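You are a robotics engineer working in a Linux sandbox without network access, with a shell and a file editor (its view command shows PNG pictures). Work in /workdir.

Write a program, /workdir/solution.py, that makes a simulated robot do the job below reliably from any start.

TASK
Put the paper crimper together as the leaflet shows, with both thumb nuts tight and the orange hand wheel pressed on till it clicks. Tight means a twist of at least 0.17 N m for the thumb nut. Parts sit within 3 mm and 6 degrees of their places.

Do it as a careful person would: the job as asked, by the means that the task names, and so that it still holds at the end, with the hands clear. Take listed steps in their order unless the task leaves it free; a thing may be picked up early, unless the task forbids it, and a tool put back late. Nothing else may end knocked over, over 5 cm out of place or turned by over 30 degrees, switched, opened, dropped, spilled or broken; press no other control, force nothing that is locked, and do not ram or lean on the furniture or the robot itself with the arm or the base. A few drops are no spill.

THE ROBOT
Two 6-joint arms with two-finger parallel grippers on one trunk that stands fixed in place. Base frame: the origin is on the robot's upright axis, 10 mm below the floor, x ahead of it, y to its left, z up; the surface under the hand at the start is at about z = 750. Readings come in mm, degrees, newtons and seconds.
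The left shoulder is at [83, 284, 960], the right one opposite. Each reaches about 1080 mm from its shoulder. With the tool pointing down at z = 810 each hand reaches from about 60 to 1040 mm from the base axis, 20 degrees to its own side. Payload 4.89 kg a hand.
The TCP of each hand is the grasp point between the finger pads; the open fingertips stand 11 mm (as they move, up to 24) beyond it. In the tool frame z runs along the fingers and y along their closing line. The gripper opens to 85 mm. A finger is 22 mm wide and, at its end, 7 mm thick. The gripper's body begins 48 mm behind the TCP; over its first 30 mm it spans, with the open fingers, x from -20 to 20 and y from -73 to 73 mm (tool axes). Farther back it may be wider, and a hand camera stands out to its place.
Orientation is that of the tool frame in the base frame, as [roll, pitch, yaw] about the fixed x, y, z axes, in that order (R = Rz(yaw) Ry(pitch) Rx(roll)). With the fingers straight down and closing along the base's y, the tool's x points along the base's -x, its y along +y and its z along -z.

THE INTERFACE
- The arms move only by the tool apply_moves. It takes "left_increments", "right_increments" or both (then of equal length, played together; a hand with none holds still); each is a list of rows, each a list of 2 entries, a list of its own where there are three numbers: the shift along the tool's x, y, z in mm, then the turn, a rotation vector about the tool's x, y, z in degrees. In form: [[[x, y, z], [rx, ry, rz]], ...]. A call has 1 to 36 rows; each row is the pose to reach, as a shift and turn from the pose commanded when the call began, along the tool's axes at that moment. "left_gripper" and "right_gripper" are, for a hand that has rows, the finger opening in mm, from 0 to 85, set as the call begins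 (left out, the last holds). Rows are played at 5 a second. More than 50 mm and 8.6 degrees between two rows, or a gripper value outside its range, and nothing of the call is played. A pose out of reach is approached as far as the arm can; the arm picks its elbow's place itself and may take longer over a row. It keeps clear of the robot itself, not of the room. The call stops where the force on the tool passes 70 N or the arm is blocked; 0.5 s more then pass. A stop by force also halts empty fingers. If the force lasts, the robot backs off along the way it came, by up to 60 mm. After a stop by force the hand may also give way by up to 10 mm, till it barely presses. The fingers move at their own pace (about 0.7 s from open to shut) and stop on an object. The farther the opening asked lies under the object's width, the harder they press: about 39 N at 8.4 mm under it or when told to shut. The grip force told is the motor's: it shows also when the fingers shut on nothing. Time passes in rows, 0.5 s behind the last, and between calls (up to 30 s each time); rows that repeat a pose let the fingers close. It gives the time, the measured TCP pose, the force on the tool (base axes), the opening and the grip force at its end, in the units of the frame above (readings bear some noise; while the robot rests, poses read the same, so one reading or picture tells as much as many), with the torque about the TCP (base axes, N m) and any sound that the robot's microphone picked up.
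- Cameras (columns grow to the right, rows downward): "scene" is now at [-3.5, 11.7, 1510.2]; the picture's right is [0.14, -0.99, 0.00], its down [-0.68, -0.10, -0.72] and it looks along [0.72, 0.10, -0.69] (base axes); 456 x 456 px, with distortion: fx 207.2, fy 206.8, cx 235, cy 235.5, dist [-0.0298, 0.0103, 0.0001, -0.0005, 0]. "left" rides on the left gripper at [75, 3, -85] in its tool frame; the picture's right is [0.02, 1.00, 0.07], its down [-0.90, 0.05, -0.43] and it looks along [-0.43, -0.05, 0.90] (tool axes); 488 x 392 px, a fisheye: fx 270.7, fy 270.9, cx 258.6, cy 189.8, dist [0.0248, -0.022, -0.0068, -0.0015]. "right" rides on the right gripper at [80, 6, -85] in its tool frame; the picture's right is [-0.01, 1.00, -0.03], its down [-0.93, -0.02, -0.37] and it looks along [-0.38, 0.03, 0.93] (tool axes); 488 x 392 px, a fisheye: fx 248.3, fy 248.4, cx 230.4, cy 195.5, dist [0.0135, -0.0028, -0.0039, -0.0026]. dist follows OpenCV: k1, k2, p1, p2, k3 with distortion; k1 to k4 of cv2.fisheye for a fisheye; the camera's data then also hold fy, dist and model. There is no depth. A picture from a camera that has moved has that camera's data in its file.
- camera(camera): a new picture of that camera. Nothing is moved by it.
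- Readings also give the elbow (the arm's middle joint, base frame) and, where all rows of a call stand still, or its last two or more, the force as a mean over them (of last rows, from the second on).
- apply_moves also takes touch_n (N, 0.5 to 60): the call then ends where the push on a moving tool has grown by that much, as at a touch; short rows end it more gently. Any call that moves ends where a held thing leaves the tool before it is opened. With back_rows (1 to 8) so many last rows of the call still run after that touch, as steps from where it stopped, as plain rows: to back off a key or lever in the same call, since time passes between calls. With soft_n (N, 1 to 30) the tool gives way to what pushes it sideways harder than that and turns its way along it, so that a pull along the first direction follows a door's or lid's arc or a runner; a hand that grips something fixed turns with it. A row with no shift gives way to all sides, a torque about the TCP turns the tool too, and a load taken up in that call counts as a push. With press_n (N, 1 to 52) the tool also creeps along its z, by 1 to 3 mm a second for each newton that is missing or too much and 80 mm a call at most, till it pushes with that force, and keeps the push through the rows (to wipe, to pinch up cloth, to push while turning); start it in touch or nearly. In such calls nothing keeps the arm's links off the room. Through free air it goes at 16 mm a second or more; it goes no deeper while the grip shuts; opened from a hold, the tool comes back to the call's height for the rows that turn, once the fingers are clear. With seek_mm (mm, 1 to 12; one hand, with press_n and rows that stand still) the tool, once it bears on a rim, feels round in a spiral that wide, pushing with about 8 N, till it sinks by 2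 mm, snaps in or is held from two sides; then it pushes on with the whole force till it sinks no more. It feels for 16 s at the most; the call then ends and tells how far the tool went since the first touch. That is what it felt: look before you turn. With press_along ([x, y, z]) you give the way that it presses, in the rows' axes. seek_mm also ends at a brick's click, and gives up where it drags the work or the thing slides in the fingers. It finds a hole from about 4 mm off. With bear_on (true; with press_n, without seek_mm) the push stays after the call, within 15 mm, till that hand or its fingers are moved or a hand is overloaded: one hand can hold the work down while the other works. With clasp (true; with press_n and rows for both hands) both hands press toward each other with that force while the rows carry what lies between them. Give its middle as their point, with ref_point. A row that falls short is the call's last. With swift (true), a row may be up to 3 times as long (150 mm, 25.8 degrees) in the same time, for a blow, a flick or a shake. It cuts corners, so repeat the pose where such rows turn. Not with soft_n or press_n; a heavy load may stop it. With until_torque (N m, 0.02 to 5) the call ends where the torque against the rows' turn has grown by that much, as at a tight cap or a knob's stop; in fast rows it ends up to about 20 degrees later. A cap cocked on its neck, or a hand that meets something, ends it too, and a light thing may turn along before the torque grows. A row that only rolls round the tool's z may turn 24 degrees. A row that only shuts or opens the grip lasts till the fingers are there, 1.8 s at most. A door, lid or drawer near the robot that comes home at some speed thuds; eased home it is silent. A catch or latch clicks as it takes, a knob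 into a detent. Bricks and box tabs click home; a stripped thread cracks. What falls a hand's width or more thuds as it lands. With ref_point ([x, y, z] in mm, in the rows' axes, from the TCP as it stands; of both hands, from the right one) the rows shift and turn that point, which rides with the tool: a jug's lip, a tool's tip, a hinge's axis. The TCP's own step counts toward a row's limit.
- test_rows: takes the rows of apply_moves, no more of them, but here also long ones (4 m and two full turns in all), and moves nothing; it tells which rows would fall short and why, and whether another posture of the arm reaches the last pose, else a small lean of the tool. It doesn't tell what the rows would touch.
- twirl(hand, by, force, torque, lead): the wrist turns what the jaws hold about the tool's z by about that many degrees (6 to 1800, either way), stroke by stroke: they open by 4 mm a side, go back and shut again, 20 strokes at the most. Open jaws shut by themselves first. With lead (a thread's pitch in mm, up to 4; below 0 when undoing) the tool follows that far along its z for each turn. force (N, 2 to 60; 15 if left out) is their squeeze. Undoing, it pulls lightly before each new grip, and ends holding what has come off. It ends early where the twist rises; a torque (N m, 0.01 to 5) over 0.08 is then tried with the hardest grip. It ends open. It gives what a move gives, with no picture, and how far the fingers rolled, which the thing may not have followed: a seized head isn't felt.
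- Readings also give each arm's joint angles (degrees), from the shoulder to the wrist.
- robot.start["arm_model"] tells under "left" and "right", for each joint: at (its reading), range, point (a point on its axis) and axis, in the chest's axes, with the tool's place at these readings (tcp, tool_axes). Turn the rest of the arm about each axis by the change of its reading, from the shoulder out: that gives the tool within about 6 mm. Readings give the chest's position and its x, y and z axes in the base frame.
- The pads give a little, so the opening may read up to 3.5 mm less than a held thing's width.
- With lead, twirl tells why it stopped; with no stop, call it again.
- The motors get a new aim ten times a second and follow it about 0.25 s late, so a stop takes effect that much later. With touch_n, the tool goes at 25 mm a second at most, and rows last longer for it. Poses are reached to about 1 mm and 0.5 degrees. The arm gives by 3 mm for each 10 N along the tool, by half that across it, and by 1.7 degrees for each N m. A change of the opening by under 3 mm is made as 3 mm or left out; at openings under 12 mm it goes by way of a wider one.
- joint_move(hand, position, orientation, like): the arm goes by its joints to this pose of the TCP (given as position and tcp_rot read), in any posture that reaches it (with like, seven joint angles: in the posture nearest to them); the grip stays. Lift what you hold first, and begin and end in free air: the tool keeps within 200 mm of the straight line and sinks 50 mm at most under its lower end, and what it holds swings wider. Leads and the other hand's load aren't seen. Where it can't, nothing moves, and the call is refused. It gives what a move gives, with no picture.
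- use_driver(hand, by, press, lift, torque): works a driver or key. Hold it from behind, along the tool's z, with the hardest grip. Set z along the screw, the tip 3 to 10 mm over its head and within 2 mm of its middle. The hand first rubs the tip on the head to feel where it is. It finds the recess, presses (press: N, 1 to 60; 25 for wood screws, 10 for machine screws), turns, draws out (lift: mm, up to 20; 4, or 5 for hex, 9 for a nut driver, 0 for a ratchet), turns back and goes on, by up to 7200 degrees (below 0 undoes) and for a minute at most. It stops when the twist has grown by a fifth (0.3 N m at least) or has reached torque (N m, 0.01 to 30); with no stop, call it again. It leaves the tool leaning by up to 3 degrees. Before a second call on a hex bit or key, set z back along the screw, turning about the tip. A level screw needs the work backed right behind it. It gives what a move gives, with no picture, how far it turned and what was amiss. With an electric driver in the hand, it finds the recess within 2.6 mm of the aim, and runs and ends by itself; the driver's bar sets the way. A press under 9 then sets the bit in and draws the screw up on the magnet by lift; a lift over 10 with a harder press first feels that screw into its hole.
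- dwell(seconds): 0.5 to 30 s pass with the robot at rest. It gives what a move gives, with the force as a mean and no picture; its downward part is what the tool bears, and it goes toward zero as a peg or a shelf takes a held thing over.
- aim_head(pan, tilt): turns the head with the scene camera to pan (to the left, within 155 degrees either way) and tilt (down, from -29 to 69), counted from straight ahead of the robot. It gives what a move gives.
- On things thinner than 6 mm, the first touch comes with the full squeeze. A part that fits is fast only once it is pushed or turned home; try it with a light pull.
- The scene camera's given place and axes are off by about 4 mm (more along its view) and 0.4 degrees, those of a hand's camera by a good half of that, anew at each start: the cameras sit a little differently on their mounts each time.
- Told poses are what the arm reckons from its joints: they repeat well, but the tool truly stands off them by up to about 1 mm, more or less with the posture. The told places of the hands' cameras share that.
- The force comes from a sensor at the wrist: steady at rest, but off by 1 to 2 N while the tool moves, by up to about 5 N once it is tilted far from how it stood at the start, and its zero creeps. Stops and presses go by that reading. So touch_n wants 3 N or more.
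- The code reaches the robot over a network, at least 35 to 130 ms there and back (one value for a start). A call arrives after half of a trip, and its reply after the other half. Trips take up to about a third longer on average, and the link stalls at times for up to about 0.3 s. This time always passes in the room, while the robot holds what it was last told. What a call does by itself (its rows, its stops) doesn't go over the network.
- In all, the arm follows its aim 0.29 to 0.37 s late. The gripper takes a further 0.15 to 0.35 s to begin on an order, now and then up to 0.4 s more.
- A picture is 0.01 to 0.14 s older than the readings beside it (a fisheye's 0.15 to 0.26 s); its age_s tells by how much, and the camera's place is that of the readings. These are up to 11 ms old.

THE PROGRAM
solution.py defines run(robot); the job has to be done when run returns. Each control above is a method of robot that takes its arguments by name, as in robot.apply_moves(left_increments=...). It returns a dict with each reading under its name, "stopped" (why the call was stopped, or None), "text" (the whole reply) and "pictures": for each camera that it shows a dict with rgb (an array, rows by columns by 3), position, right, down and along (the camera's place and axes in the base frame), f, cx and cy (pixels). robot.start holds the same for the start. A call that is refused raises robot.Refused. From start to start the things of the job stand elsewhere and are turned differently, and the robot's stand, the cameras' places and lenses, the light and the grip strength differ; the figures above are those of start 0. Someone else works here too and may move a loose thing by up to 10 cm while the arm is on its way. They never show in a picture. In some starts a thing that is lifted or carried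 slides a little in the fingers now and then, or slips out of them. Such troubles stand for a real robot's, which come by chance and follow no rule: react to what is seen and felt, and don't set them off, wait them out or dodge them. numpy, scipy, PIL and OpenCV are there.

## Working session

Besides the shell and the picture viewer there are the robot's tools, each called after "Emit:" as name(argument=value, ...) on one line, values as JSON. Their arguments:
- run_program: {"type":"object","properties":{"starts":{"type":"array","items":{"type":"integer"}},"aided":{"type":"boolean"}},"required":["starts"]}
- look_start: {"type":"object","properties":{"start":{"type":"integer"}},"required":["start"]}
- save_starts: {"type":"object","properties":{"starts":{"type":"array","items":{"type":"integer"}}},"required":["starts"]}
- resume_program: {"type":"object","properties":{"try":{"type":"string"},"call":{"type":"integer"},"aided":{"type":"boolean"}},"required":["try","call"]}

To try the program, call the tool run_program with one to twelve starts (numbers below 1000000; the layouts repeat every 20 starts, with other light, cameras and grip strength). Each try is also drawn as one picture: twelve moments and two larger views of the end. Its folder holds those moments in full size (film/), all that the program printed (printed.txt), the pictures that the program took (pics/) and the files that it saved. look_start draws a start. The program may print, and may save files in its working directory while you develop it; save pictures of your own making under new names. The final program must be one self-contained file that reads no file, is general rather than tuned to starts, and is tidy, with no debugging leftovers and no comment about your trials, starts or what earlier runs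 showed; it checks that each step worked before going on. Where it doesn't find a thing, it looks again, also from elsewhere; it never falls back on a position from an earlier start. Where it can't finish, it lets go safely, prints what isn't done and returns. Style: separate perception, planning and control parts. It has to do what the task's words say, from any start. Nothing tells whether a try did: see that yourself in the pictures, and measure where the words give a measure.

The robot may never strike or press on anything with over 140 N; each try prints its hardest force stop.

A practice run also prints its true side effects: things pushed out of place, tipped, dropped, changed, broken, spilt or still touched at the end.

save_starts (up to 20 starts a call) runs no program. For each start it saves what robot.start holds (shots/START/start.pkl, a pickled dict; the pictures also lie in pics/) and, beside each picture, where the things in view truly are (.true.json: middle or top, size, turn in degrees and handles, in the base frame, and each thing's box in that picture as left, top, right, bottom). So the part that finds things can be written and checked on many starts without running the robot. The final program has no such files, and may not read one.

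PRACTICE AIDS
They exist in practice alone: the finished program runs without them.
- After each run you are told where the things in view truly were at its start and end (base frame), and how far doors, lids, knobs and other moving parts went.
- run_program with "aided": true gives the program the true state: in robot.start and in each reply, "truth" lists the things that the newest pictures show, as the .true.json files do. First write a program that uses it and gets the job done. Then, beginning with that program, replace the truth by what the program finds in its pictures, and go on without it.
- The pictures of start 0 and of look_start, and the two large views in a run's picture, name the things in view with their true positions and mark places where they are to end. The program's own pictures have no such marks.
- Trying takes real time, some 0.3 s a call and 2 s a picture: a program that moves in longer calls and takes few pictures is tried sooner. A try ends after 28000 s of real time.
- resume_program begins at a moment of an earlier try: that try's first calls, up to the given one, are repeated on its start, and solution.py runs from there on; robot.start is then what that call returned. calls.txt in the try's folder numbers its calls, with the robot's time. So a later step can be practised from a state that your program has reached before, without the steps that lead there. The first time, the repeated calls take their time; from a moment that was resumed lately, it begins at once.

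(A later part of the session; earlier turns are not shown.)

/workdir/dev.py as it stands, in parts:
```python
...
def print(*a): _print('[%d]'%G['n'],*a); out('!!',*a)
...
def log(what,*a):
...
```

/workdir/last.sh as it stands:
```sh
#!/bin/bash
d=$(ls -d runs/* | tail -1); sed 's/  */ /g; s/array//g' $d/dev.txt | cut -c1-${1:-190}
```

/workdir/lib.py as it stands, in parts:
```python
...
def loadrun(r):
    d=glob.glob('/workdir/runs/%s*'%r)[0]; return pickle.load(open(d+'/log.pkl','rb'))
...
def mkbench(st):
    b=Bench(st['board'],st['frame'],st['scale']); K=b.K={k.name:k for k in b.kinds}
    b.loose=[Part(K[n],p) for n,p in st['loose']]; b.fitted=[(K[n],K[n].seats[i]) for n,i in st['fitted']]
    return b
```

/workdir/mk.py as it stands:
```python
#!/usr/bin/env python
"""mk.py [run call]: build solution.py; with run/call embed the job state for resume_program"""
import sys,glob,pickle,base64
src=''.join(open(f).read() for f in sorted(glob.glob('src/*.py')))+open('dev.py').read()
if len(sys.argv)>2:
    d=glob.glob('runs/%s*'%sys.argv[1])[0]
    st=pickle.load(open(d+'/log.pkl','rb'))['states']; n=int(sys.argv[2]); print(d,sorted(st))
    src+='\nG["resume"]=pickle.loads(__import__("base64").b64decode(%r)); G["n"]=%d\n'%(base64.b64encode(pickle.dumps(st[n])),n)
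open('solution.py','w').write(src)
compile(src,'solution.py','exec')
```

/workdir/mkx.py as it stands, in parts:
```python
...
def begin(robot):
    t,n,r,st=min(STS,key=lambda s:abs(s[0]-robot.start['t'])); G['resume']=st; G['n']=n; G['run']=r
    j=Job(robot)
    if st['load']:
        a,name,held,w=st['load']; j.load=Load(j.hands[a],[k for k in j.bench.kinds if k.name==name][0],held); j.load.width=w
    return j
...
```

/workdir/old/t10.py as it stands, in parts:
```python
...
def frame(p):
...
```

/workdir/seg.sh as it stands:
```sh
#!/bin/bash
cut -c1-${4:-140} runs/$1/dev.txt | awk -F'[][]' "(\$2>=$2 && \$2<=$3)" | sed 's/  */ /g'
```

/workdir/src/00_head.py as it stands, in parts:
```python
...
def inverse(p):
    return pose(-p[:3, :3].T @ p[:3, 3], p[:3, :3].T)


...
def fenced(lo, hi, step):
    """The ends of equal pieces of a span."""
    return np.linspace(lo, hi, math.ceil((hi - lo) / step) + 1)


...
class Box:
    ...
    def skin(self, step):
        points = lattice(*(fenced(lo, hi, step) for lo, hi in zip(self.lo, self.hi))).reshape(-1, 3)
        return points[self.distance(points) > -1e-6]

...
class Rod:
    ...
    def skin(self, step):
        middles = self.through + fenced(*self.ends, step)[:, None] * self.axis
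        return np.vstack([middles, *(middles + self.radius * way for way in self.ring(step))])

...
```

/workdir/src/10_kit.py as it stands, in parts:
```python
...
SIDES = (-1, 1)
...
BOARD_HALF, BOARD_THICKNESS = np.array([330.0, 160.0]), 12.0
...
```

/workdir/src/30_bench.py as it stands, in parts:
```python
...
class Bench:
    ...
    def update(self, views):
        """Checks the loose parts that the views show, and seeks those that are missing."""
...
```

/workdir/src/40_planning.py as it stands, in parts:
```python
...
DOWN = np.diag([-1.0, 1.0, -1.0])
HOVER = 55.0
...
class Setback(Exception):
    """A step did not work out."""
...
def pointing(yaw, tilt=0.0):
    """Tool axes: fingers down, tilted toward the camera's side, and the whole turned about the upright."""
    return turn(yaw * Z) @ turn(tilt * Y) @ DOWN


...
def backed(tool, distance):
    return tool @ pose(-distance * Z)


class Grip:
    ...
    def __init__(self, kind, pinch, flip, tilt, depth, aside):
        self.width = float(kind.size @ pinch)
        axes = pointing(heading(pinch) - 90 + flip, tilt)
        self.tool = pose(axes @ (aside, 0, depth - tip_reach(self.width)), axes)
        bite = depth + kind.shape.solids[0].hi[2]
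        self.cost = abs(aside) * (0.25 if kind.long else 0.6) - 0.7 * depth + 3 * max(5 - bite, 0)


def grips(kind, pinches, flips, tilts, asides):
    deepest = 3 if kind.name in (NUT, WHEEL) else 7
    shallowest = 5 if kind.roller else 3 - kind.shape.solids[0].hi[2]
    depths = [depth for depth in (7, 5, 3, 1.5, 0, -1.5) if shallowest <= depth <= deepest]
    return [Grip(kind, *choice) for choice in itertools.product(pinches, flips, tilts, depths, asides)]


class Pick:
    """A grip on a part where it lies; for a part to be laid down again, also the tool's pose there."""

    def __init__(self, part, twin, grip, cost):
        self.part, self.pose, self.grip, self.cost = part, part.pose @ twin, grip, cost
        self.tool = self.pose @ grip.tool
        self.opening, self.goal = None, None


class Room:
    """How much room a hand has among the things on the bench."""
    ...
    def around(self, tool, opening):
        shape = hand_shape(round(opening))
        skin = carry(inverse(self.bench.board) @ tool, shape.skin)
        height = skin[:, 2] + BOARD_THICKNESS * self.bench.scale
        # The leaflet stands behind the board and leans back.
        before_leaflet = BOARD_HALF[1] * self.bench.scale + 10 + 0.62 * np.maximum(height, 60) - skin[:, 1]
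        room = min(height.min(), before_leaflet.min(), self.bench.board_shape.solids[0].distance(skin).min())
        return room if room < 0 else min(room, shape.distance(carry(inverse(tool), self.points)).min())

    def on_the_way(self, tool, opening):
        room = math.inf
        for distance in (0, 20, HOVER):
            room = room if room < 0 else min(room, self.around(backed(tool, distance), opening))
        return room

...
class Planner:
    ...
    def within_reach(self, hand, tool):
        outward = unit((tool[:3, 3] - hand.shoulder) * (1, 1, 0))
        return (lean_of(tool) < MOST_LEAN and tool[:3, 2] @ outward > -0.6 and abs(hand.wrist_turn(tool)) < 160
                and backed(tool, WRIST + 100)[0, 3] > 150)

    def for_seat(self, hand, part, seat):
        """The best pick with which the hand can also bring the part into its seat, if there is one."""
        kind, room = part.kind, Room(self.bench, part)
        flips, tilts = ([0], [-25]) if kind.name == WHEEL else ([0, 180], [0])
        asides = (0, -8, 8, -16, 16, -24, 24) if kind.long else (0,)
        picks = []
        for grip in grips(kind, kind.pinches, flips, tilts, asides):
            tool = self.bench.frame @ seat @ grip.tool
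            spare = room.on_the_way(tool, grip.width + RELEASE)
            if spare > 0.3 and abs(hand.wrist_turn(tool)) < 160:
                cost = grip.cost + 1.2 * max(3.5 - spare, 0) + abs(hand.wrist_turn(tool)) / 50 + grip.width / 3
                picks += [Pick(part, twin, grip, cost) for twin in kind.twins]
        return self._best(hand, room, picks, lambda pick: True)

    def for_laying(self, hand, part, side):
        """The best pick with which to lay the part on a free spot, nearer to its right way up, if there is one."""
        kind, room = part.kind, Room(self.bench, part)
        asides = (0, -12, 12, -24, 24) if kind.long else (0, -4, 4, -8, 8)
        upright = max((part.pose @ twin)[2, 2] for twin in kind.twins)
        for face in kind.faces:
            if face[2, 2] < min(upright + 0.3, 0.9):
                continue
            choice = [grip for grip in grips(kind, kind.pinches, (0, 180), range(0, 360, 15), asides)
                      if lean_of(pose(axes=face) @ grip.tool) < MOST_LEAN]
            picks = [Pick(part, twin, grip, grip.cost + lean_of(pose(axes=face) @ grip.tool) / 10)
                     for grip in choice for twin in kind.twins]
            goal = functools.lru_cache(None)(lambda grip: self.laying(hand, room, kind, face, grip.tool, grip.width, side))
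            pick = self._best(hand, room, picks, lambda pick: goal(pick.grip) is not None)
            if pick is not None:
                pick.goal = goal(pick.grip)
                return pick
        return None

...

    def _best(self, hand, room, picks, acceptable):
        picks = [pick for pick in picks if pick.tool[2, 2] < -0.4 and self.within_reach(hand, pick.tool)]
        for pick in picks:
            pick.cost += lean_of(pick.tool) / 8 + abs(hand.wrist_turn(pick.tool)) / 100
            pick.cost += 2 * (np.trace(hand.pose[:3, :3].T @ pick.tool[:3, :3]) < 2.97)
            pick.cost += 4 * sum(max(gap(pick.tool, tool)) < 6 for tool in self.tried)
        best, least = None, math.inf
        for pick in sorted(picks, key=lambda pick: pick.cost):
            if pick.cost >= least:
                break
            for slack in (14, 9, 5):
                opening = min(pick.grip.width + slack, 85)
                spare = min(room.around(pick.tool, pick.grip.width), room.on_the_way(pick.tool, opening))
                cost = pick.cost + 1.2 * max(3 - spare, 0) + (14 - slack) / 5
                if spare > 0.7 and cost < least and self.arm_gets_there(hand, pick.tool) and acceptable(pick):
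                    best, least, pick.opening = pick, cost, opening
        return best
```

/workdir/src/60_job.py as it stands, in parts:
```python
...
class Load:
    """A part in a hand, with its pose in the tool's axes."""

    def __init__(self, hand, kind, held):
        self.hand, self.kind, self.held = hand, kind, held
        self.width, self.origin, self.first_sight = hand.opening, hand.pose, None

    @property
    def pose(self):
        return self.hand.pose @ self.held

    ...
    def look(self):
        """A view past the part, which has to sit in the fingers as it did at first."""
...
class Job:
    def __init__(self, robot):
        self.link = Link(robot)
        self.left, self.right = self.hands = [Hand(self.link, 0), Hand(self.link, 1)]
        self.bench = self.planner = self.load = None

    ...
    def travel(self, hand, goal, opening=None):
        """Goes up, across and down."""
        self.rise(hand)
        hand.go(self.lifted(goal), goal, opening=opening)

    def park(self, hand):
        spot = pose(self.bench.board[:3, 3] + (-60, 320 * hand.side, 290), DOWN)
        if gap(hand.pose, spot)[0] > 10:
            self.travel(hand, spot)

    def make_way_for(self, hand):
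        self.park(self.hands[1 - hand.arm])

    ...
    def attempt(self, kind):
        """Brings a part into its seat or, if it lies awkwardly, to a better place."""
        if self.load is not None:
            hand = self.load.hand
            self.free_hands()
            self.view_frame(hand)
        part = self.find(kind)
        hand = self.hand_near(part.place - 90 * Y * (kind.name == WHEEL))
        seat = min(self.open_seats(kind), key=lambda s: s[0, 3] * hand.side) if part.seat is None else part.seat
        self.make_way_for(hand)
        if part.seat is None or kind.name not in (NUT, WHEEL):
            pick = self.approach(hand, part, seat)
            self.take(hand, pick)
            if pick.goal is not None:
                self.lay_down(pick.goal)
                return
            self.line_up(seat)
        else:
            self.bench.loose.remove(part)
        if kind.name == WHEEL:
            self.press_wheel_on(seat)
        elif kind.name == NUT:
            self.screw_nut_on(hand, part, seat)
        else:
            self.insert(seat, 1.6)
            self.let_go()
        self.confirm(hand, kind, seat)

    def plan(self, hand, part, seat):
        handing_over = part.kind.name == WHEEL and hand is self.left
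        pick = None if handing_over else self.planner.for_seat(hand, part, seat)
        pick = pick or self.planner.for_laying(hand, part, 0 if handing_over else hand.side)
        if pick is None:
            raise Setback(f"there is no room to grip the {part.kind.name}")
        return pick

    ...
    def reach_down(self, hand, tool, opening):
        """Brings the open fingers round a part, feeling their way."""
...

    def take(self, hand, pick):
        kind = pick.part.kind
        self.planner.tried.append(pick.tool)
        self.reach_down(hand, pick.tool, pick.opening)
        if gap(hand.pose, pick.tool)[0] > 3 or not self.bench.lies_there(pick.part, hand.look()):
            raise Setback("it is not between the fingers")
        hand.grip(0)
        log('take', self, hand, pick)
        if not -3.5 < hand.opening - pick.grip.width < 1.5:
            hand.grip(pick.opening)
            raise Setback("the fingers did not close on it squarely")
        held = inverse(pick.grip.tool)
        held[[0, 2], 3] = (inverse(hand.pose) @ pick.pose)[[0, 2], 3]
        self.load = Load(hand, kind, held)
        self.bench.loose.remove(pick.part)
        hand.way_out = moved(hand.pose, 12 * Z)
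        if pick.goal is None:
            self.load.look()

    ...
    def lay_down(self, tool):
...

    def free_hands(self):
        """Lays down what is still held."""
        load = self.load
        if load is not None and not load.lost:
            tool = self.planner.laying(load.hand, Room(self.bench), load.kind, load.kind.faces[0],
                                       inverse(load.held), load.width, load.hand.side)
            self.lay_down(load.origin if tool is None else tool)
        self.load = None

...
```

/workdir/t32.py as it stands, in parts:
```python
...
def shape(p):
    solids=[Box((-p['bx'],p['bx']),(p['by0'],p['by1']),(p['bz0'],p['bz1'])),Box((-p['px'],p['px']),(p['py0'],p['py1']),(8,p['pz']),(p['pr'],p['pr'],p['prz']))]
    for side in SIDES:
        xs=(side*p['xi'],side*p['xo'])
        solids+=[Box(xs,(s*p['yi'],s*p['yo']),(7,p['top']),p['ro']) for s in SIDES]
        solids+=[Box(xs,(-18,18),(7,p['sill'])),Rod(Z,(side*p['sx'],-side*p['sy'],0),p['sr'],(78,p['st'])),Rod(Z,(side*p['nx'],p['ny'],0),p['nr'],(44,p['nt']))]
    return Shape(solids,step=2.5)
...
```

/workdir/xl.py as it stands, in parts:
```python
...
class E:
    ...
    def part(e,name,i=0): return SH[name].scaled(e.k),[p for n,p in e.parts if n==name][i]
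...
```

```bash
cd /workdir && ./last.sh | sed 's/  */ /g' | cut -c1-220
```

```text
[522] ('plate', ([ -0.3, -44.1, 50. ]), 91.0, 0) ('b nut', ([-59.5, 18.6, 93. ]), -24.0, 0) ('b nut', ([ 58.1, -15.8, 93. ]), 96.0, 0) ('frame', ([ -0.9, -12.1, 48. ]), -89.0, 0)
[527] pre ('plate', ([ -0.3, -44.1, 50. ]), 91.0, 0) ('b nut', ([-59.5, 18.6, 93. ]), -24.0, 0) ('b nut', ([ 58.1, -15.8, 93. ]), 96.0, 0) ('frame', ([ -0.9, -12.1, 48. ]), -89.0, 0)
[543] twist 66.00 [0.12, 0.23, 0.29, 0.34, 0.32] 33 34 [-2.1 -1. 12.3]
[545] post ('plate', ([ -0.3, -44.1, 50. ]), 91.0, 0) ('b nut', ([-59.5, 18.6, 93. ]), -35.0, 0) ('b nut', ([ 58.1, -15.8, 93. ]), 96.0, 0) ('frame', ([ -0.9, -12.1, 48. ]), -89.0, 0)
[548] ('plate', ([ -0.3, -44.1, 50. ]), 91.0, 0) ('b nut', ([-59.5, 18.6, 93. ]), -35.0, 0) ('b nut', ([ 58.1, -15.8, 93. ]), 96.0, 0) ('frame', ([ -0.9, -12.1, 48. ]), -89.0, 0)
[553] frame [-0.7 1.3] 0.3 sup 0.81
[553] seated thumb nut sup 0.90 [-0. 0.1 -0.6] [-0.5 -0.3 0. ] -0.6
```

```bash
cd /workdir && cat lib.py; ./seg.sh 031_start14 395 440 200; ls runs/031_start14/film
```

```text
import glob,pickle,time,sys
for f in sorted(glob.glob('/workdir/src/*.py')): exec(compile(open(f).read(),f,'exec'))
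from cam import grid, Cam
np.set_printoptions(precision=2,suppress=True,linewidth=170)
STARTS=[0,1,2,3,5,6,7,8,9,11,14,16,19]
def load(s):
    return pickle.load(open(f'/workdir/runs/{"009" if s==0 else "010"}_start{s}/log.pkl','rb'))
def rawview(v): return View(Picture(v['data']),told_camera(v['data']),[(gripper_shape(v['w']),v['tool'])])
def truthk(D): return [t for t in D['truth'] if 'board' in t['name']][0]['size'][0]/660
def getcal(s):
    c=pickle.load(open(f'/workdir/cal/{s}.pkl','rb')); cal=Calibration(c['frame'],c['scale']); cal.mounts,cal.offsets=c['mounts'],c['offsets']; return cal
def draw(view,items,C,w=60,ppm=4,gain=.7):
    z=unit(C-view.eye); x=-view.camera[:3,0]; x=unit(x-z*(x@z)); y=np.cross(z,x); d=np.linalg.norm(C-view.eye)
    w,h=(w,w) if np.isscalar(w) else w
    u,v=np.meshgrid((np.arange(int(w*ppm))-w*ppm/2)/ppm,(np.arange(int(h*ppm))-h*ppm/2)/ppm)
    im=sample(view.picture.rgb,view.project(C+u[...,None]*x+v[...,None]*y),cv2.INTER_CUBIC); im=(255*(im/255.)**gain).astype(np.uint8)
    for it,col in zip(items,[(255,0,0),(0,255,0),(255,255,0)]*9):
        q=Outline(view,*it).points-view.eye; q=q/(q@z)[:,None]*d
        for a,b in zip(q@x*ppm+w*ppm/2,q@y*ppm+h*ppm/2):
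            a,b=int(round(a)),int(round(b))
            if 0<=a<im.shape[1] and 0<=b<im.shape[0]: im[b,a]=col
    return im
def truthpose_err(part,T,k):
    c=carry(part.pose,(part.kind.shape.lo+part.kind.shape.hi)/2)
    t=min([t for t in T if t['name'] not in('leaflet','blue project board')],key=lambda t:np.linalg.norm(c-t['centre']))
    return t,np.linalg.norm(c-t['centre'])
def log(*a): pass
def loadrun(r):
    d=glob.glob('/workdir/runs/%s*'%r)[0]; return pickle.load(open(d+'/log.pkl','rb'))
def mkview(v,withload=True):
    p=Picture.__new__(Picture); p.__dict__.update(v['pic'])
    view=View(p,v['camera'],[(gripper_shape(v['w']),v['tool'])])
    ld=v['state']['load']
    if ld and withload:
        K={k.name:k for k in kit(v['state']['scale'])}; view=view.past([(K[ld[1]].shape,v['tool']@ld[2])])
    return view
def mkbench(st):
    b=Bench(st['board'],st['frame'],st['scale']); K=b.K={k.name:k for k in b.kinds}
    b.loose=[Part(K[n],p) for n,p in st['loose']]; b.fitted=[(K[n],K[n].seats[i]) for n,i in st['fitted']]
    return b
[399] bed bridge [ 0. 0. -1.4] [-3.1 -6. -0. ] 7.7
[404] lies 0.79 0.26 0.26
[406] TAKE bridge right [ 602.8 -192.3 756.9] lean 5 hold [ 0. 0. 19.] open 64 w 50.0/50.1 err [-0.3 -0.1 -0.5] 
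[407] held bridge [-0.2 0.3 0. ] [ 0. -0.3 -0.3] sup 0.76 w 50.0
[409] apply_moves 700.2 ['stopped in row 11 (right hand): the held thing left the tool; the commanded pose is now the measured one']
[409] !! bridge: the right hand was stopped: stopped in row 11 (right hand): the held thing left the tool; the commanded pose is now the measured one
[409] ATTEMPT bridge t 700.2 cpu 48
[411] !! bridge: the bridge has left the fingers
[411] ATTEMPT bridge t 703.1 cpu 49
[416] frame [0.2 0.1] -0.1 sup 0.70
[420] frame [-0.1 0.1] 0.1 sup 0.69
[420] at seat 0.29 [0.6 0.1 5.8]
[430] seek bridge [628.1 44.7 751.5] 0 sup 0.90 tilt 180
[430] !! bridge: there is no room to grip the bridge
[430] ATTEMPT bridge t 735.1 cpu 53
[430] !! bridge: there is no room to grip the bridge
[430] ATTEMPT bridge t 735.1 cpu 54
[430] !! bridge: there is no room to grip the bridge
[430] ATTEMPT bridge t 735.1 cpu 56
[430] !! bridge: there is no room to grip the bridge
[430] ATTEMPT bridge t 735.1 cpu 58
[430] !! bridge: there is no room to grip the bridge
[430] ATTEMPT bridge t 735.1 cpu 59
[430] !! bridge: there is no room to grip the bridge
[430] ATTEMPT bridge t 735.1 cpu 61
[430] !! bridge: there is no room to grip the bridge
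[430] ATTEMPT bridge t 735.1 cpu 63
[430] !! bridge: there is no room to grip the bridge
[430] ATTEMPT bridge t 735.1 cpu 65
[430] !! bridge: there is no room to grip the bridge
[430] ATTEMPT bridge t 735.1 cpu 66
[430] !! bridge: there is no room to grip the bridge
[430] ATTEMPT bridge t 735.1 cpu 68
[430] !! bridge: there is no room to grip the bridge
[430] ATTEMPT bridge t 735.1 cpu 70
[430] !! bridge: there is no room to grip the bridge
[430] ATTEMPT bridge t 735.1 cpu 71
[430] !! bridge: there is no room to grip the bridge
[430] !! Not finished: the bridge could not be fitted. Still to be fitted: bridge, thumb nut, thumb nut, hand wheel.
00_0s.png
01_29s.png
02_70s.png
03_106s.png
04_135s.png
05_175s.png
06_251s.png
07_312s.png
08_394s.png
09_494s.png
10_682s.png
11_763s.png
```

```bash
cd /workdir && python - <<'EOF'
p='src/40_planning.py'; s=open(p).read()
s=s.replace('''        bite = depth + kind.shape.solids[0].hi[2]
''','''        self.underhand = tilt == 180
        bite = depth + kind.shape.solids[0].hi[2]
''')
s=s.replace('''    def for_laying(self''','''    def for_turning(self, hand, part):
        """The best pick near one end of a flat, long part that lies upside down, if it is such a part."""
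        kind = part.kind
        choice = end_grips(kind, 180) if kind.long and not kind.roller else []
        return self._best(hand, Room(self.bench, part), [Pick(part, pose(), grip, grip.cost) for grip in choice])

    def for_laying(self''')
s=s.replace("return self._best(hand, room, picks, lambda pick: True)","return self._best(hand, room, picks)").replace("def _best(self, hand, room, picks, acceptable):","def _best(self, hand, room, picks, acceptable=lambda pick: True):")
s=s.replace('''class Pick:''','''def end_grips(kind, tilt):
    return grips(kind, [Y], (0, 180), [tilt], [side * kind.size[0] / 4 for side in SIDES])


class Pick:''')
open(p,'w').write(s)
p='src/60_job.py'; s=open(p).read()
s=s.replace('''            if pick.goal is not None:
                self.lay_down(pick.goal)
                return
''','''            if pick.goal is not None:
                return self.lay_down(pick.goal)
            if pick.grip.underhand:
                return self.turn_over()
''')
s=s.replace('''        pick = pick or self.planner.for_laying(''','''        pick = pick or self.planner.for_turning(hand, part)
        pick = pick or self.planner.for_laying(''')
s=s.replace('''    def free_hands(self):''','''    def turn_over(self):
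        """Gives the held part to the other hand, face to face, which lays it down the other way up."""
        load, giver, taker = self.load, self.load.hand, self.hands[1 - self.load.hand.arm]
        self.travel(giver, pose(self.bench.board[:3, 3] * (1, 0, 1) + (-80, 0, 260), pointing(90 * giver.side, 90)))
        load.look()
        grip = max((grip for grip in end_grips(load.kind, 0) if (load.pose @ grip.tool)[2, 0] > 0),
                   key=lambda grip: abs((load.held @ grip.tool)[0, 3]) - grip.cost)
        self.reach_down(taker, load.pose @ grip.tool, grip.width + 16)
        self.close_on(taker, grip.width)
        self.load = Load(taker, load.kind, inverse(grip.tool), load.origin)
        giver.grip(grip.width + 16)
        giver.way_out, taker.way_out = backed(giver.pose, HOVER), None
        self.park(giver)
        self.free_hands()

    def free_hands(self):''')
s=s.replace('''        hand.grip(0)
        log('take', self, hand, pick)
        if not -3.5 < hand.opening - pick.grip.width < 1.5:
            hand.grip(pick.opening)
            raise Setback("the fingers did not close on it squarely")
''','''        self.close_on(hand, pick.grip.width)
        log('take', self, hand, pick)
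''')
s=s.replace('''    def take(self''','''    def close_on(self, hand, width):
        opening = hand.opening
        hand.grip(0)
        if not -3.5 < hand.opening - width < 1.5:
            log('closed', hand.opening, width)
            hand.grip(opening)
            raise Setback("the fingers did not close on it squarely")

    def take(self''')
s=s.replace("self.load = Load(hand, kind, held)","self.load = Load(hand, kind, held, hand.pose)")
s=s.replace('''    def __init__(self, hand, kind, held):
        self.hand, self.kind, self.held = hand, kind, held
        self.width, self.origin, self.first_sight = hand.opening, hand.pose, None
''','''    def __init__(self, hand, kind, held, origin):
        self.hand, self.kind, self.held, self.origin = hand, kind, held, origin
        self.width, self.first_sight = hand.opening, None
''').replace('''"""A part in a hand, with its pose in the tool's axes."""''','''"""A part in a hand, with its pose in the tool's axes and the tool pose at which it was picked up."""''')
s=s.replace('''        if load is not None and not load.lost:
''','''        if load is not None and not load.lost:
            self.make_way_for(load.hand)
''')
open(p,'w').write(s)
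s=open('mkx.py').read().replace("[0],held); j.load","[0],held,None); j.load"); open('mkx.py','w').write(s)
EOF
python mk.py 031_start14 430
```

```text
runs/031_start14 [50, 79, 89, 95, 126, 156, 169, 210, 242, 272, 285, 326, 360, 393, 409, 411, 430]
```

Emit:
resume_program(try="031_start14", call=430, aided=true)

```text
start 14: the program ran to its end; ended at 769 s after 1 calls; force stops 0; side effects: none; picture: runs/038_start14/film.png
truly, at the start (base frame, mm): brass bearing middle [350.0, 54.0, 754.0], turned -29.0 degrees; brass bearing middle [365.0, -81.0, 754.0], turned 20.0 degrees; white bearing middle [471.0, 320.0, 759.0], turned -30.0 degrees; white bearing middle [389.0, 13.0, 759.0], turned 10.0 degrees; black bearing middle [621.0, 170.0, 755.0], turned -151.0 degrees; black bearing middle [467.0, -83.0, 755.0], turned 95.0 degrees; long roller middle [522.0, 258.0, 759.0], turned 7.0 degrees; short roller middle [609.0, 269.0, 763.0], turned -180.0 degrees; crimper bridge middle [603.0, -193.0, 757.0], turned 36.0 degrees; feed plate middle [515.0, -136.0, 760.0], turned -93.0 degrees; hand wheel middle [457.0, -195.0, 757.0], turned -49.0 degrees; thumb nut middle [439.0, 87.0, 754.0], turned -36.0 degrees; thumb nut middle [358.0, -140.0, 754.0], turned -96.0 degrees; leaflet middle [810.0, 28.0, 869.0], turned -98.0 degrees; crimper frame middle [525.0, 47.0, 796.0], turned -90.0 degrees; blue project board middle [500.0, 47.0, 750.0], turned -90.0 degrees
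truly, at the end (base frame, mm): brass bearing middle [539.0, 106.0, 779.0], turned 90.0 degrees; brass bearing middle [539.0, -11.0, 779.0], turned -90.0 degrees; white bearing middle [538.0, 106.0, 798.0], turned -90.0 degrees; white bearing middle [539.0, -11.0, 798.0], turned -90.0 degrees; black bearing middle [538.0, 106.0, 817.0], turned -90.0 degrees; black bearing middle [539.0, -10.0, 817.0], turned 90.0 degrees; long roller middle [539.0, 41.0, 786.0], turned 0.0 degrees; short roller middle [539.0, 49.0, 809.0], turned -180.0 degrees; crimper bridge middle [629.0, 45.0, 752.0], turned 101.0 degrees; feed plate middle [493.0, 47.0, 797.0], turned -90.0 degrees; hand wheel middle [457.0, -195.0, 757.0], turned -49.0 degrees; thumb nut middle [439.0, 87.0, 754.0], turned -36.0 degrees; thumb nut middle [358.0, -140.0, 754.0], turned -96.0 degrees; crimper frame middle [525.0, 48.0, 796.0], turned -90.0 degrees; blue project board middle [500.0, 47.0, 750.0], turned -90.0 degrees
[430] bridge: there is no room to grip the bridge
[430] bridge: there is no room to grip the bridge
[430] bridge: there is no room to grip the bridge
[430] bridge: there is no room to grip the bridge
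[430] bridge: there is no room to grip the bridge
[430] bridge: there is no room to grip the bridge
[430] bridge: there is no room to grip the bridge
[430] bridge: there is no room to grip the bridge
[430] bridge: there is no room to grip the bridge
[430] bridge: there is no room to grip the bridge
[430] bridge: there is no room to grip the bridge
[430] bridge: there is no room to grip the bridge
[430] bridge: there is no room to grip the bridge
[430] bridge: there is no room to grip the bridge
[430] bridge: there is no room to grip the bridge
[430] Not finished: the bridge could not be fitted. Still to be fitted: bridge, thumb nut, thumb nut, hand wheel.
```

```bash
cd /workdir && ./last.sh | sed 's/  */ /g' | grep -v "press \[\|stands\|lies" | cut -c1-170
```

```text
[430] ATTEMPT bridge t 735.2 cpu 1
[430] !! bridge: there is no room to grip the bridge
[430] ATTEMPT bridge t 735.2 cpu 3
[430] !! bridge: there is no room to grip the bridge
[430] ATTEMPT bridge t 735.2 cpu 6
[430] !! bridge: there is no room to grip the bridge
[430] ATTEMPT bridge t 735.2 cpu 8
[430] !! bridge: there is no room to grip the bridge
[430] ATTEMPT bridge t 735.2 cpu 10
[430] !! bridge: there is no room to grip the bridge
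[430] ATTEMPT bridge t 735.2 cpu 13
[430] !! bridge: there is no room to grip the bridge
[430] ATTEMPT bridge t 735.2 cpu 15
[430] !! bridge: there is no room to grip the bridge
[430] ATTEMPT bridge t 735.2 cpu 18
[430] !! bridge: there is no room to grip the bridge
[430] ATTEMPT bridge t 735.2 cpu 20
[430] !! bridge: there is no room to grip the bridge
[430] ATTEMPT bridge t 735.2 cpu 23
[430] !! bridge: there is no room to grip the bridge
[430] ATTEMPT bridge t 735.2 cpu 25
[430] !! bridge: there is no room to grip the bridge
[430] ATTEMPT bridge t 735.2 cpu 28
[430] !! bridge: there is no room to grip the bridge
[430] ATTEMPT bridge t 735.2 cpu 30
[430] !! bridge: there is no room to grip the bridge
[430] ATTEMPT bridge t 735.2 cpu 32
[430] !! bridge: there is no room to grip the bridge
[430] ATTEMPT bridge t 735.2 cpu 35
[430] !! bridge: there is no room to grip the bridge
[430] !! Not finished: the bridge could not be fitted. Still to be fitted: bridge, thumb nut, thumb nut, hand wheel.
```

```bash
cd /workdir && cat >> lib.py <<'EOF'
class FakeHand(Hand):
    def __init__(self,d,p=None): self.__dict__.update(d); self._p=pose((450,300*self.side,1040),DOWN) if p is None else p
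    pose=property(lambda s:s._p)
    def can_reach(self,*g): return True
def mkhands(st): return [FakeHand(d) for d in st['hands']]
EOF
cat > t51.py <<'EOF'
from lib import *
D=loadrun('031_start14'); st=D['states'][430]; b=mkbench(st); H=mkhands(st); P=Planner(b)
part=[p for p in b.loose if p.kind.name=='bridge'][0]; print(part.pose, b.board[:3,3], b.frame[:3,3])
room=Room(b,part)
for g in end_grips(part.kind,180):
    t=part.pose@g.tool
    print(g.tool[:3,3],[P.within_reach(h,t) for h in H],room.around(t,g.width),room.on_the_way(t,g.width+5))
print([t for t in D['views'][-1]['truth'] if t['name']=='leaflet'])
EOF
python t51.py
```

```text
[[ -0.19   0.98  -0.   628.49]
 [  0.98   0.19   0.    44.86]
 [  0.    -0.    -1.   750.83]
 [  0.     0.     0.     1.  ]] [499.54  47.22 746.98] [538.75  47.71 746.99]
[-34.69   0.   -13.53] [np.True_, np.True_] -5.398180108969882 -6.738031473975411
[ 34.69   0.   -13.53] [np.True_, np.True_] -3.1539112227122246 -2.146011208082694
[-34.69   0.   -15.53] [np.True_, np.True_] -4.157984409318459 -5.497835774324017
[ 34.69   0.   -15.53] [np.True_, np.True_] -1.1539112455774898 -0.1460112309479591
[-34.69   0.   -17.53] [np.True_, np.True_] -2.9177887096672634 -4.257640074672793
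[ 34.69   0.   -17.53] [np.True_, np.True_] -2.179696747959156 -3.6762497751253917
[-34.69   0.   -19.03] [np.True_, np.True_] -1.9876419349290018 -3.327493299934531
[ 34.69   0.   -19.03] [np.True_, np.True_] -2.179696747959042 -3.005153449583304
[-34.69   0.   -20.53] [np.True_, np.True_] -1.0574951601904843 -2.3973465251960135
[ 34.69   0.   -20.53] [np.True_, np.True_] -1.6844437303328093 -3.005153449583304
[ 34.69  -0.   -13.53] [np.True_, np.True_] -3.153911222712228 -2.1460112080826974
[-34.69   0.   -13.53] [np.True_, np.True_] -5.398180108969882 -6.738031473975411
[ 34.69  -0.   -15.53] [np.True_, np.True_] -1.1539112455774934 -0.14601123094796264
[-34.69   0.   -15.53] [np.True_, np.True_] -4.157984409318459 -5.497835774324017
[ 34.69  -0.   -17.53] [np.True_, np.True_] -2.179696747959042 -3.6762497751253917
[-34.69   0.   -17.53] [np.True_, np.True_] -2.9177887096673487 -4.257640074672878
[ 34.69  -0.   -19.03] [np.True_, np.True_] -2.179696747959042 -3.005153449583304
[-34.69   0.   -19.03] [np.True_, np.True_] -1.9876419349290018 -3.327493299934531
[ 34.69  -0.   -20.53] [np.True_, np.True_] -1.6844437303328093 -3.0051534495834176
[-34.69   0.   -20.53] [np.True_, np.True_] -1.0574951601904843 -2.3973465251960135
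[{'name': 'leaflet', 'centre': [810.0, 28.0, 869.0], 'size': [420.0, 193.0, 265.0], 'yaw': -98.0, 'tilt': 0, 'foot_top_z': [736.0, 1001.0]}]
```

```bash
cd /workdir && ls shots | tr '\n' ' '; python - <<'EOF'
import json,glob,numpy as np
for s in range(20):
    T={}
    for f in glob.glob('shots/%d/**/*.true.json'%s,recursive=True):
        d=json.load(open(f)); d=d if isinstance(d,list) else d.get('things',d)
        for t in d: T[t['name']]=t
    if 'leaflet' not in T: continue
    L,B,F=T['leaflet'],T['blue project board'],T['crimper frame']; a=np.radians(B['yaw']); R=np.array([[np.cos(a),np.sin(a)],[-np.sin(a),np.cos(a)]])
    c=R@(np.array(L['centre'][:2])-B['centre'][:2]); print(s,np.round(c),'foot-edge %.0f'%(c[1]-L['size'][1]/2-B['size'][1]/2),'yaw',L['yaw']-B['yaw'],L['size'],B['centre'],B['yaw'])
EOF
```

```text
0 1 10 11 12 13 14 15 16 17 18 19 2 3 4 5 6 7 8 9 0 [  2. 293.] foot-edge 45 yaw 5.0 [420.0, 193.0, 265.0] [569.0, 58.0, 764.0] -86.0
1 [ 74. 303.] foot-edge 53 yaw 5.0 [420.0, 193.0, 265.0] [471.0, 2.0, 752.0] -92.0
2 [ 54. 308.] foot-edge 61 yaw -1.0 [420.0, 193.0, 265.0] [582.0, -48.0, 751.0] -89.0
3 [-20. 310.] foot-edge 60 yaw -12.0 [420.0, 193.0, 265.0] [543.0, -108.0, 759.0] -93.0Traceback (most recent call last):
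  File "<stdin>", line 8, in <module>
KeyError: 'blue project board'
```

```bash
cd /workdir && python - <<'EOF'
import json,glob,numpy as np
for s in range(20):
    T={}
    for f in glob.glob('shots/%d/**/*.true.json'%s,recursive=True):
        d=json.load(open(f)); d=d if isinstance(d,list) else d.get('things',d)
        for t in d: T[t['name']]=t
    if 'leaflet' not in T or 'blue project board' not in T: continue
    L,B=T['leaflet'],T['blue project board']; a=np.radians(B['yaw']); R=np.array([[np.cos(a),np.sin(a)],[-np.sin(a),np.cos(a)]])
    c=R@(np.array(L['centre'][:2])-B['centre'][:2]); d=np.radians(L['yaw']-B['yaw']); u=np.array([np.cos(d),np.sin(d)]); v=np.array([-u[1],u[0]])
    print(s,[np.round(c-96.5*v+e*210*u-(0,B['size'][1]/2)).tolist() for e in(-1,1)],end='; ')
EOF
```

```text
0 [[-198.0, 27.0], [220.0, 63.0]]; 1 [[-126.0, 35.0], [292.0, 71.0]]; 2 [[-157.0, 64.0], [263.0, 57.0]]; 3 [[-246.0, 106.0], [165.0, 18.0]]; 5 [[-184.0, 37.0], [234.0, 81.0]]; 6 [[-224.0, 68.0], [194.0, 32.0]]; 7 [[-271.0, 12.0], [148.0, 49.0]]; 8 [[-104.0, 29.0], [315.0, 43.0]]; 9 [[-136.0, 56.0], [283.0, 26.0]]; 10 [[-198.0, 38.0], [222.0, 31.0]]; 11 [[-214.0, 49.0], [205.0, 63.0]]; 12 [[-142.0, 37.0], [278.0, 52.0]]; 14 [[-202.0, 90.0], [214.0, 31.0]]; 15 [[-245.0, 27.0], [173.0, 71.0]]; 16 [[-197.0, 65.0], [222.0, 43.0]]; 18 [[-188.0, 37.0], [229.0, 88.0]]; 19 [[-149.0, 25.0], [271.0, 47.0]]; 
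```

```bash
cd /workdir && python - <<'EOF'
p='src/40_planning.py'; s=open(p).read()
s=s.replace('''        # The leaflet stands behind the board and leans back.
        before_leaflet = BOARD_HALF[1] * self.bench.scale + 10 + 0.62 * np.maximum(height, 60) - skin[:, 1]
''','''        # The leaflet stands behind the board, perhaps askew, and leans back.
        behind_board = np.maximum(30 - 0.09 * np.abs(skin[:, 0]) + 0.62 * height, 45)
        before_leaflet = BOARD_HALF[1] * self.bench.scale + behind_board - skin[:, 1]
''')
open(p,'w').write(s)
EOF
cat >> t51.py <<'EOF'
for h in H:
    p=P.for_turning(h,part); print(p and (p.tool,p.opening))
EOF
python t51.py | tail -22
```

```text
[ 34.69   0.   -13.53] [np.True_, np.True_] -3.1539112227122246 -2.146011208082694
[-34.69   0.   -15.53] [np.True_, np.True_] -1.160508046574762 -0.1526080319452312
[ 34.69   0.   -15.53] [np.True_, np.True_] -1.1539112455774898 -0.1460112309479591
[-34.69   0.   -17.53] [np.True_, np.True_] 0.7529408563719926 -1.246180997762849
[ 34.69   0.   -17.53] [np.True_, np.True_] -2.179696747959156 -3.6762497751253917
[-34.69   0.   -19.03] [np.True_, np.True_] 0.7538190022370372 -1.2461809977629628
[ 34.69   0.   -19.03] [np.True_, np.True_] -2.179696747959042 -3.005153449583304
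[-34.69   0.   -20.53] [np.True_, np.True_] 0.7538190022371509 -1.2453028518976907
[ 34.69   0.   -20.53] [np.True_, np.True_] -1.6844437303328093 -3.005153449583304
[ 34.69  -0.   -13.53] [np.True_, np.True_] -3.153911222712228 -2.1460112080826974
[-34.69   0.   -13.53] [np.True_, np.True_] -3.160508023709614 -2.152608009080083
[ 34.69  -0.   -15.53] [np.True_, np.True_] -1.1539112455774934 -0.14601123094796264
[-34.69   0.   -15.53] [np.True_, np.True_] -1.1605080465747655 -0.15260803194523476
[ 34.69  -0.   -17.53] [np.True_, np.True_] -2.179696747959042 -3.6762497751253917
[-34.69   0.   -17.53] [np.True_, np.True_] 0.7529408563719926 -1.246180997762849
[ 34.69  -0.   -19.03] [np.True_, np.True_] -2.179696747959042 -3.005153449583304
[-34.69   0.   -19.03] [np.True_, np.True_] 0.7538190022370372 -1.2461809977629628
[ 34.69  -0.   -20.53] [np.True_, np.True_] -1.6844437303328093 -3.0051534495834176
[-34.69   0.   -20.53] [np.True_, np.True_] 0.7538190022371509 -1.2453028518976907
[{'name': 'leaflet', 'centre': [810.0, 28.0, 869.0], 'size': [420.0, 193.0, 265.0], 'yaw': -98.0, 'tilt': 0, 'foot_top_z': [736.0, 1001.0]}]
None
None
```

```bash
cd /workdir && python - <<'EOF'
p='src/40_planning.py'; s=open(p).read()
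s=s.replace('''def end_grips(kind, tilt):
    return grips(kind, [Y], (0, 180), [tilt], [side * kind.size[0] / 4 for side in SIDES])
''','''def shared_grips(kind, tilt):
    """Grips that leave room along the part for the other hand's fingers."""
    most = kind.size[0] / 4
    return grips(kind, [Y], (0, 180), [tilt], [aside for aside in fenced(-most, most, 9) if abs(aside) + most > 32])
''').replace('end_grips','shared_grips').replace("The best pick near one end of a flat","The best pick of a flat")
open(p,'w').write(s)
s=open('src/60_job.py').read().replace('end_grips','shared_grips'); open('src/60_job.py','w').write(s)
EOF
sed -i 's/end_grips/shared_grips/' t51.py; python t51.py | tail -8; python mk.py 031_start14 430
```

```text
(array([[ -0.19,   0.98,  -0.  , 628.49],
       [  0.98,   0.19,   0.  ,  44.86],
       [  0.  ,  -0.  ,  -1.  , 768.36],
       [  0.  ,   0.  ,   0.  ,   1.  ]]), 64.10348627155517)
(array([[  0.19,  -0.98,  -0.  , 628.49],
       [ -0.98,  -0.19,   0.  ,  44.86],
       [ -0.  ,   0.  ,  -1.  , 768.36],
       [  0.  ,   0.  ,   0.  ,   1.  ]]), 64.10348627155517)
runs/031_start14 [50, 79, 89, 95, 126, 156, 169, 210, 242, 272, 285, 326, 360, 393, 409, 411, 430]
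```

Emit:
resume_program(try="031_start14", call=430, aided=true)

```text
start 14: the program ran to its end; ended at 1430 s after 333 calls; force stops 0; side effects: none; picture: runs/039_start14/film.png
truly, at the start (base frame, mm): brass bearing middle [350.0, 54.0, 754.0], turned -29.0 degrees; brass bearing middle [365.0, -81.0, 754.0], turned 20.0 degrees; white bearing middle [471.0, 320.0, 759.0], turned -30.0 degrees; white bearing middle [389.0, 13.0, 759.0], turned 10.0 degrees; black bearing middle [621.0, 170.0, 755.0], turned -151.0 degrees; black bearing middle [467.0, -83.0, 755.0], turned 95.0 degrees; long roller middle [522.0, 258.0, 759.0], turned 7.0 degrees; short roller middle [609.0, 269.0, 763.0], turned -180.0 degrees; crimper bridge middle [603.0, -193.0, 757.0], turned 36.0 degrees; feed plate middle [515.0, -136.0, 760.0], turned -93.0 degrees; hand wheel middle [457.0, -195.0, 757.0], turned -49.0 degrees; thumb nut middle [439.0, 87.0, 754.0], turned -36.0 degrees; thumb nut middle [358.0, -140.0, 754.0], turned -96.0 degrees; leaflet middle [810.0, 28.0, 869.0], turned -98.0 degrees; crimper frame middle [525.0, 47.0, 796.0], turned -90.0 degrees; blue project board middle [500.0, 47.0, 750.0], turned -90.0 degrees
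truly, at the end (base frame, mm): brass bearing middle [539.0, 106.0, 779.0], turned 90.0 degrees; brass bearing middle [539.0, -11.0, 779.0], turned -90.0 degrees; white bearing middle [538.0, 106.0, 798.0], turned -90.0 degrees; white bearing middle [539.0, -11.0, 798.0], turned -90.0 degrees; black bearing middle [538.0, 106.0, 817.0], turned -90.0 degrees; black bearing middle [539.0, -10.0, 817.0], turned 90.0 degrees; long roller middle [539.0, 41.0, 786.0], turned 0.0 degrees; short roller middle [539.0, 49.0, 809.0], turned -180.0 degrees; crimper bridge middle [632.0, 48.0, 752.0], turned 100.0 degrees; feed plate middle [493.0, 47.0, 797.0], turned -90.0 degrees; hand wheel middle [457.0, -195.0, 757.0], turned -49.0 degrees; thumb nut middle [439.0, 87.0, 754.0], turned -36.0 degrees; thumb nut middle [358.0, -140.0, 754.0], turned -96.0 degrees; crimper frame middle [525.0, 48.0, 796.0], turned -90.0 degrees; blue project board middle [500.0, 47.0, 750.0], turned -90.0 degrees
[449] bridge: the robot refused: the rows must be a list of 1 to 36 entries
[476] bridge: it has slid in the fingers
[501] bridge: it has slid in the fingers
[523] bridge: it has slid in the fingers
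[546] bridge: it has slid in the fingers
[568] bridge: it has slid in the fingers
[569] bridge: the right hand was stopped: stopped in row 6 (right hand): the held thing left the tool; the commanded pose is now the measured one
[571] bridge: the bridge has left the fingers
[605] bridge: it has slid in the fingers
[621] bridge: it is not where it was
[640] bridge: the robot refused: the rows must be a list of 1 to 36 entries
[669] bridge: the robot refused: the rows must be a list of 1 to 36 entries
[696] bridge: the robot refused: the rows must be a list of 1 to 36 entries
[726] bridge: the robot refused: the rows must be a list of 1 to 36 entries
[755] bridge: the robot refused: the rows must be a list of 1 to 36 entries
[755] Not finished: the bridge could not be fitted. Still to be fitted: bridge, thumb nut, thumb nut, hand wheel.
```

```bash
cd /workdir && ./last.sh | sed 's/  */ /g' | grep -v "press \[\|stands\|lies" | cut -c1-170 | head -70
```

```text
[430] ATTEMPT bridge t 735.2 cpu 0
[442] TAKE bridge right [628.5 45.1 750.8] lean 0 hold [-0. -0. 17.5] open 64 w 50.0/50.1 err [-0.7 0.1 0.1] 
[443] held bridge [-0. 0.3 -0.1] [-0. -0.2 -0.1] sup 0.76 w 50.0
[447] held bridge [-0.2 -0.1 0.1] [0. 0.3 0. ] sup 0.73 w 50.0
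[448] apply_moves 771.3 ['left hand out of reach, approached as far as the arm can: row 24 (row 24: joint 6 at its end (1 is at the shoulder); short by 5.0 mm and 8.0 deg
[449] !! bridge: the robot refused: the rows must be a list of 1 to 36 entries
[449] ATTEMPT bridge t 771.3 cpu 7
[461] frame [-0.1 -0.2] -0.0 sup 0.70
[472] TAKE bridge right [628.6 44.6 750.8] lean 0 hold [-0. 0. 17.5] open 64 w 50.0/50.1 err [0.1 0. 0.3] 
[473] held bridge [ 0.3 0.3 -0. ] [0. 0. 0.2] sup 0.76 w 50.0
[476] held bridge [ 0.1 -0.1 0. ] [-0. -0.2 0. ] sup 0.35 w 50.0
[476] !! bridge: it has slid in the fingers
[476] ATTEMPT bridge t 827.8 cpu 13
[486] frame [ 0.2 -0. ] -0.1 sup 0.70
[493] check bridge [628.4 47.5 751.6] sup 0.59 0.53 [ 0. 0.2 -1. ] [-0.1 -0.2 -0. ]
[500] TAKE bridge left [628.4 47.6 750.8] lean 0 hold [17.3 0. 19. ] open 64 w 50.0/50.1 err [-0.1 0.1 -0.6] 
[501] held bridge [-0.2 0.7 -0. ] [-0. 0.1 -0.2] sup 0.44 w 50.0
[501] !! bridge: it has slid in the fingers
[501] ATTEMPT bridge t 876.2 cpu 20
[512] frame [-0.6 0. ] 0.1 sup 0.70
[516] check bridge [629.4 47.4 750.4] sup 0.58 0.50 [ 0.1 -0.1 0.7] [0.3 0.1 0.1]
[522] TAKE bridge left [629.5 47.4 750.8] lean 0 hold [ 8.7 0. 19. ] open 64 w 50.0/50.1 err [ 0.2 -0.5 -0. ] 
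[523] held bridge [ 0.1 0.8 -0. ] [-0. 0.2 0.1] sup 0.49 w 50.0
[523] !! bridge: it has slid in the fingers
[523] ATTEMPT bridge t 919.3 cpu 26
[534] frame [0.1 0.2] 0.1 sup 0.69
[539] check bridge [629.7 47. 750.6] sup 0.59 0.51 [-0.2 0. 0.8] [-0.6 0. -0.2]
[545] TAKE bridge right [629.5 47.2 750.8] lean 0 hold [-8.7 0. 19. ] open 64 w 50.0/50.1 err [ 0.1 -0.6 -0. ] 
[546] held bridge [-0.4 0.4 -0. ] [-0. 0.1 0. ] sup 0.42 w 50.0
[546] !! bridge: it has slid in the fingers
[546] ATTEMPT bridge t 964.8 cpu 32
[557] frame [ 0.5 -0.1] -0.1 sup 0.70
[561] check bridge [630.1 46.9 750.5] sup 0.58 0.50 [-0.2 -0. 0.9] [-0.3 -0.2 -0.1]
[567] TAKE bridge right [630. 47. 750.8] lean 0 hold [ 8.7 0. 17.5] open 64 w 50.0/50.1 err [-0.4 0.2 0.1] 
[568] held bridge [-0.5 0.5 -0. ] [-0. 0.2 -0.1] sup 0.43 w 50.0
[568] !! bridge: it has slid in the fingers
[568] ATTEMPT bridge t 1008.8 cpu 39
[569] apply_moves 1010.7 ['stopped in row 6 (right hand): the held thing left the tool; the commanded pose is now the measured one']
[569] !! bridge: the right hand was stopped: stopped in row 6 (right hand): the held thing left the tool; the commanded pose is now the measured one
[569] ATTEMPT bridge t 1010.7 cpu 39
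[571] !! bridge: the bridge has left the fingers
[571] ATTEMPT bridge t 1013.9 cpu 39
[576] frame [-0.1 -0. ] -0.0 sup 0.70
[580] frame [-0.2 -0. ] -0.1 sup 0.70
[580] at seat 0.27 [ 0.5 0.9 -1.2]
[590] seek bridge [630.9 40.5 751. ] 0 sup 0.91 tilt 180
[600] TAKE bridge right [631.1 40.8 750.8] lean 0 hold [-8.7 0. 19. ] open 64 w 50.0/50.1 err [ 0. -0.1 0.4] 
[601] held bridge [-0.2 0.3 -0.1] [-0. -0.2 -0.1] sup 0.76 w 50.0
[605] held bridge [ 0.4 -0. 0. ] [0. 0. 0.1] sup 0.44 w 50.0
[605] !! bridge: it has slid in the fingers
[605] ATTEMPT bridge t 1076.9 cpu 46
[616] frame [ 0.1 -0.1] -0.0 sup 0.70
[621] check bridge [631.7 41.1 751.2] sup 0.78 0.71 [-0.8 2.5 0.3] [0.8 0.2 0.2]
[621] seek bridge [630.6 44.7 751.4] 0 sup 0.85 tilt 180
[621] !! bridge: it is not where it was
[621] ATTEMPT bridge t 1115.2 cpu 51
[633] TAKE bridge right [630.7 45.2 750.8] lean 0 hold [ 0. 0. 19.] open 64 w 50.0/50.1 err [-0.2 -0. -0.2] 
[634] held bridge [ 0. 0.4 -0.1] [-0. -0.1 -0.1] sup 0.76 w 50.0
[638] held bridge [-0. -0.2 0.1] [ 0. 0.4 -0. ] sup 0.70 w 50.0
[639] apply_moves 1152.7 ['left hand out of reach, approached as far as the arm can: row 24 (row 24: joint 6 at its end (1 is at the shoulder); short by 6.0 mm and 9.0 de
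[640] !! bridge: the robot refused: the rows must be a list of 1 to 36 entries
[640] ATTEMPT bridge t 1152.7 cpu 57
[652] frame [-0. 0.3] 0.1 sup 0.70
[663] TAKE bridge right [631.4 44.3 750.8] lean 0 hold [-8.7 0. 19. ] open 64 w 50.0/50.1 err [-0.5 0.2 0.3] 
[664] held bridge [-0.1 0.4 -0. ] [0. 0. 0.2] sup 0.84 w 50.0
[667] held bridge [-0.2 -0.1 0.1] [ 0. 0.2 -0. ] sup 0.77 w 50.0
[668] apply_moves 1214.2 ['left hand out of reach, approached as far as the arm can: row 24 (row 24: joint 6 at its end (1 is at the shoulder); short by 6.0 mm and 9.0 de
[669] !! bridge: the robot refused: the rows must be a list of 1 to 36 entries
[669] ATTEMPT bridge t 1214.2 cpu 62
[680] frame [-0.1 -0.2] -0.1 sup 0.70
```

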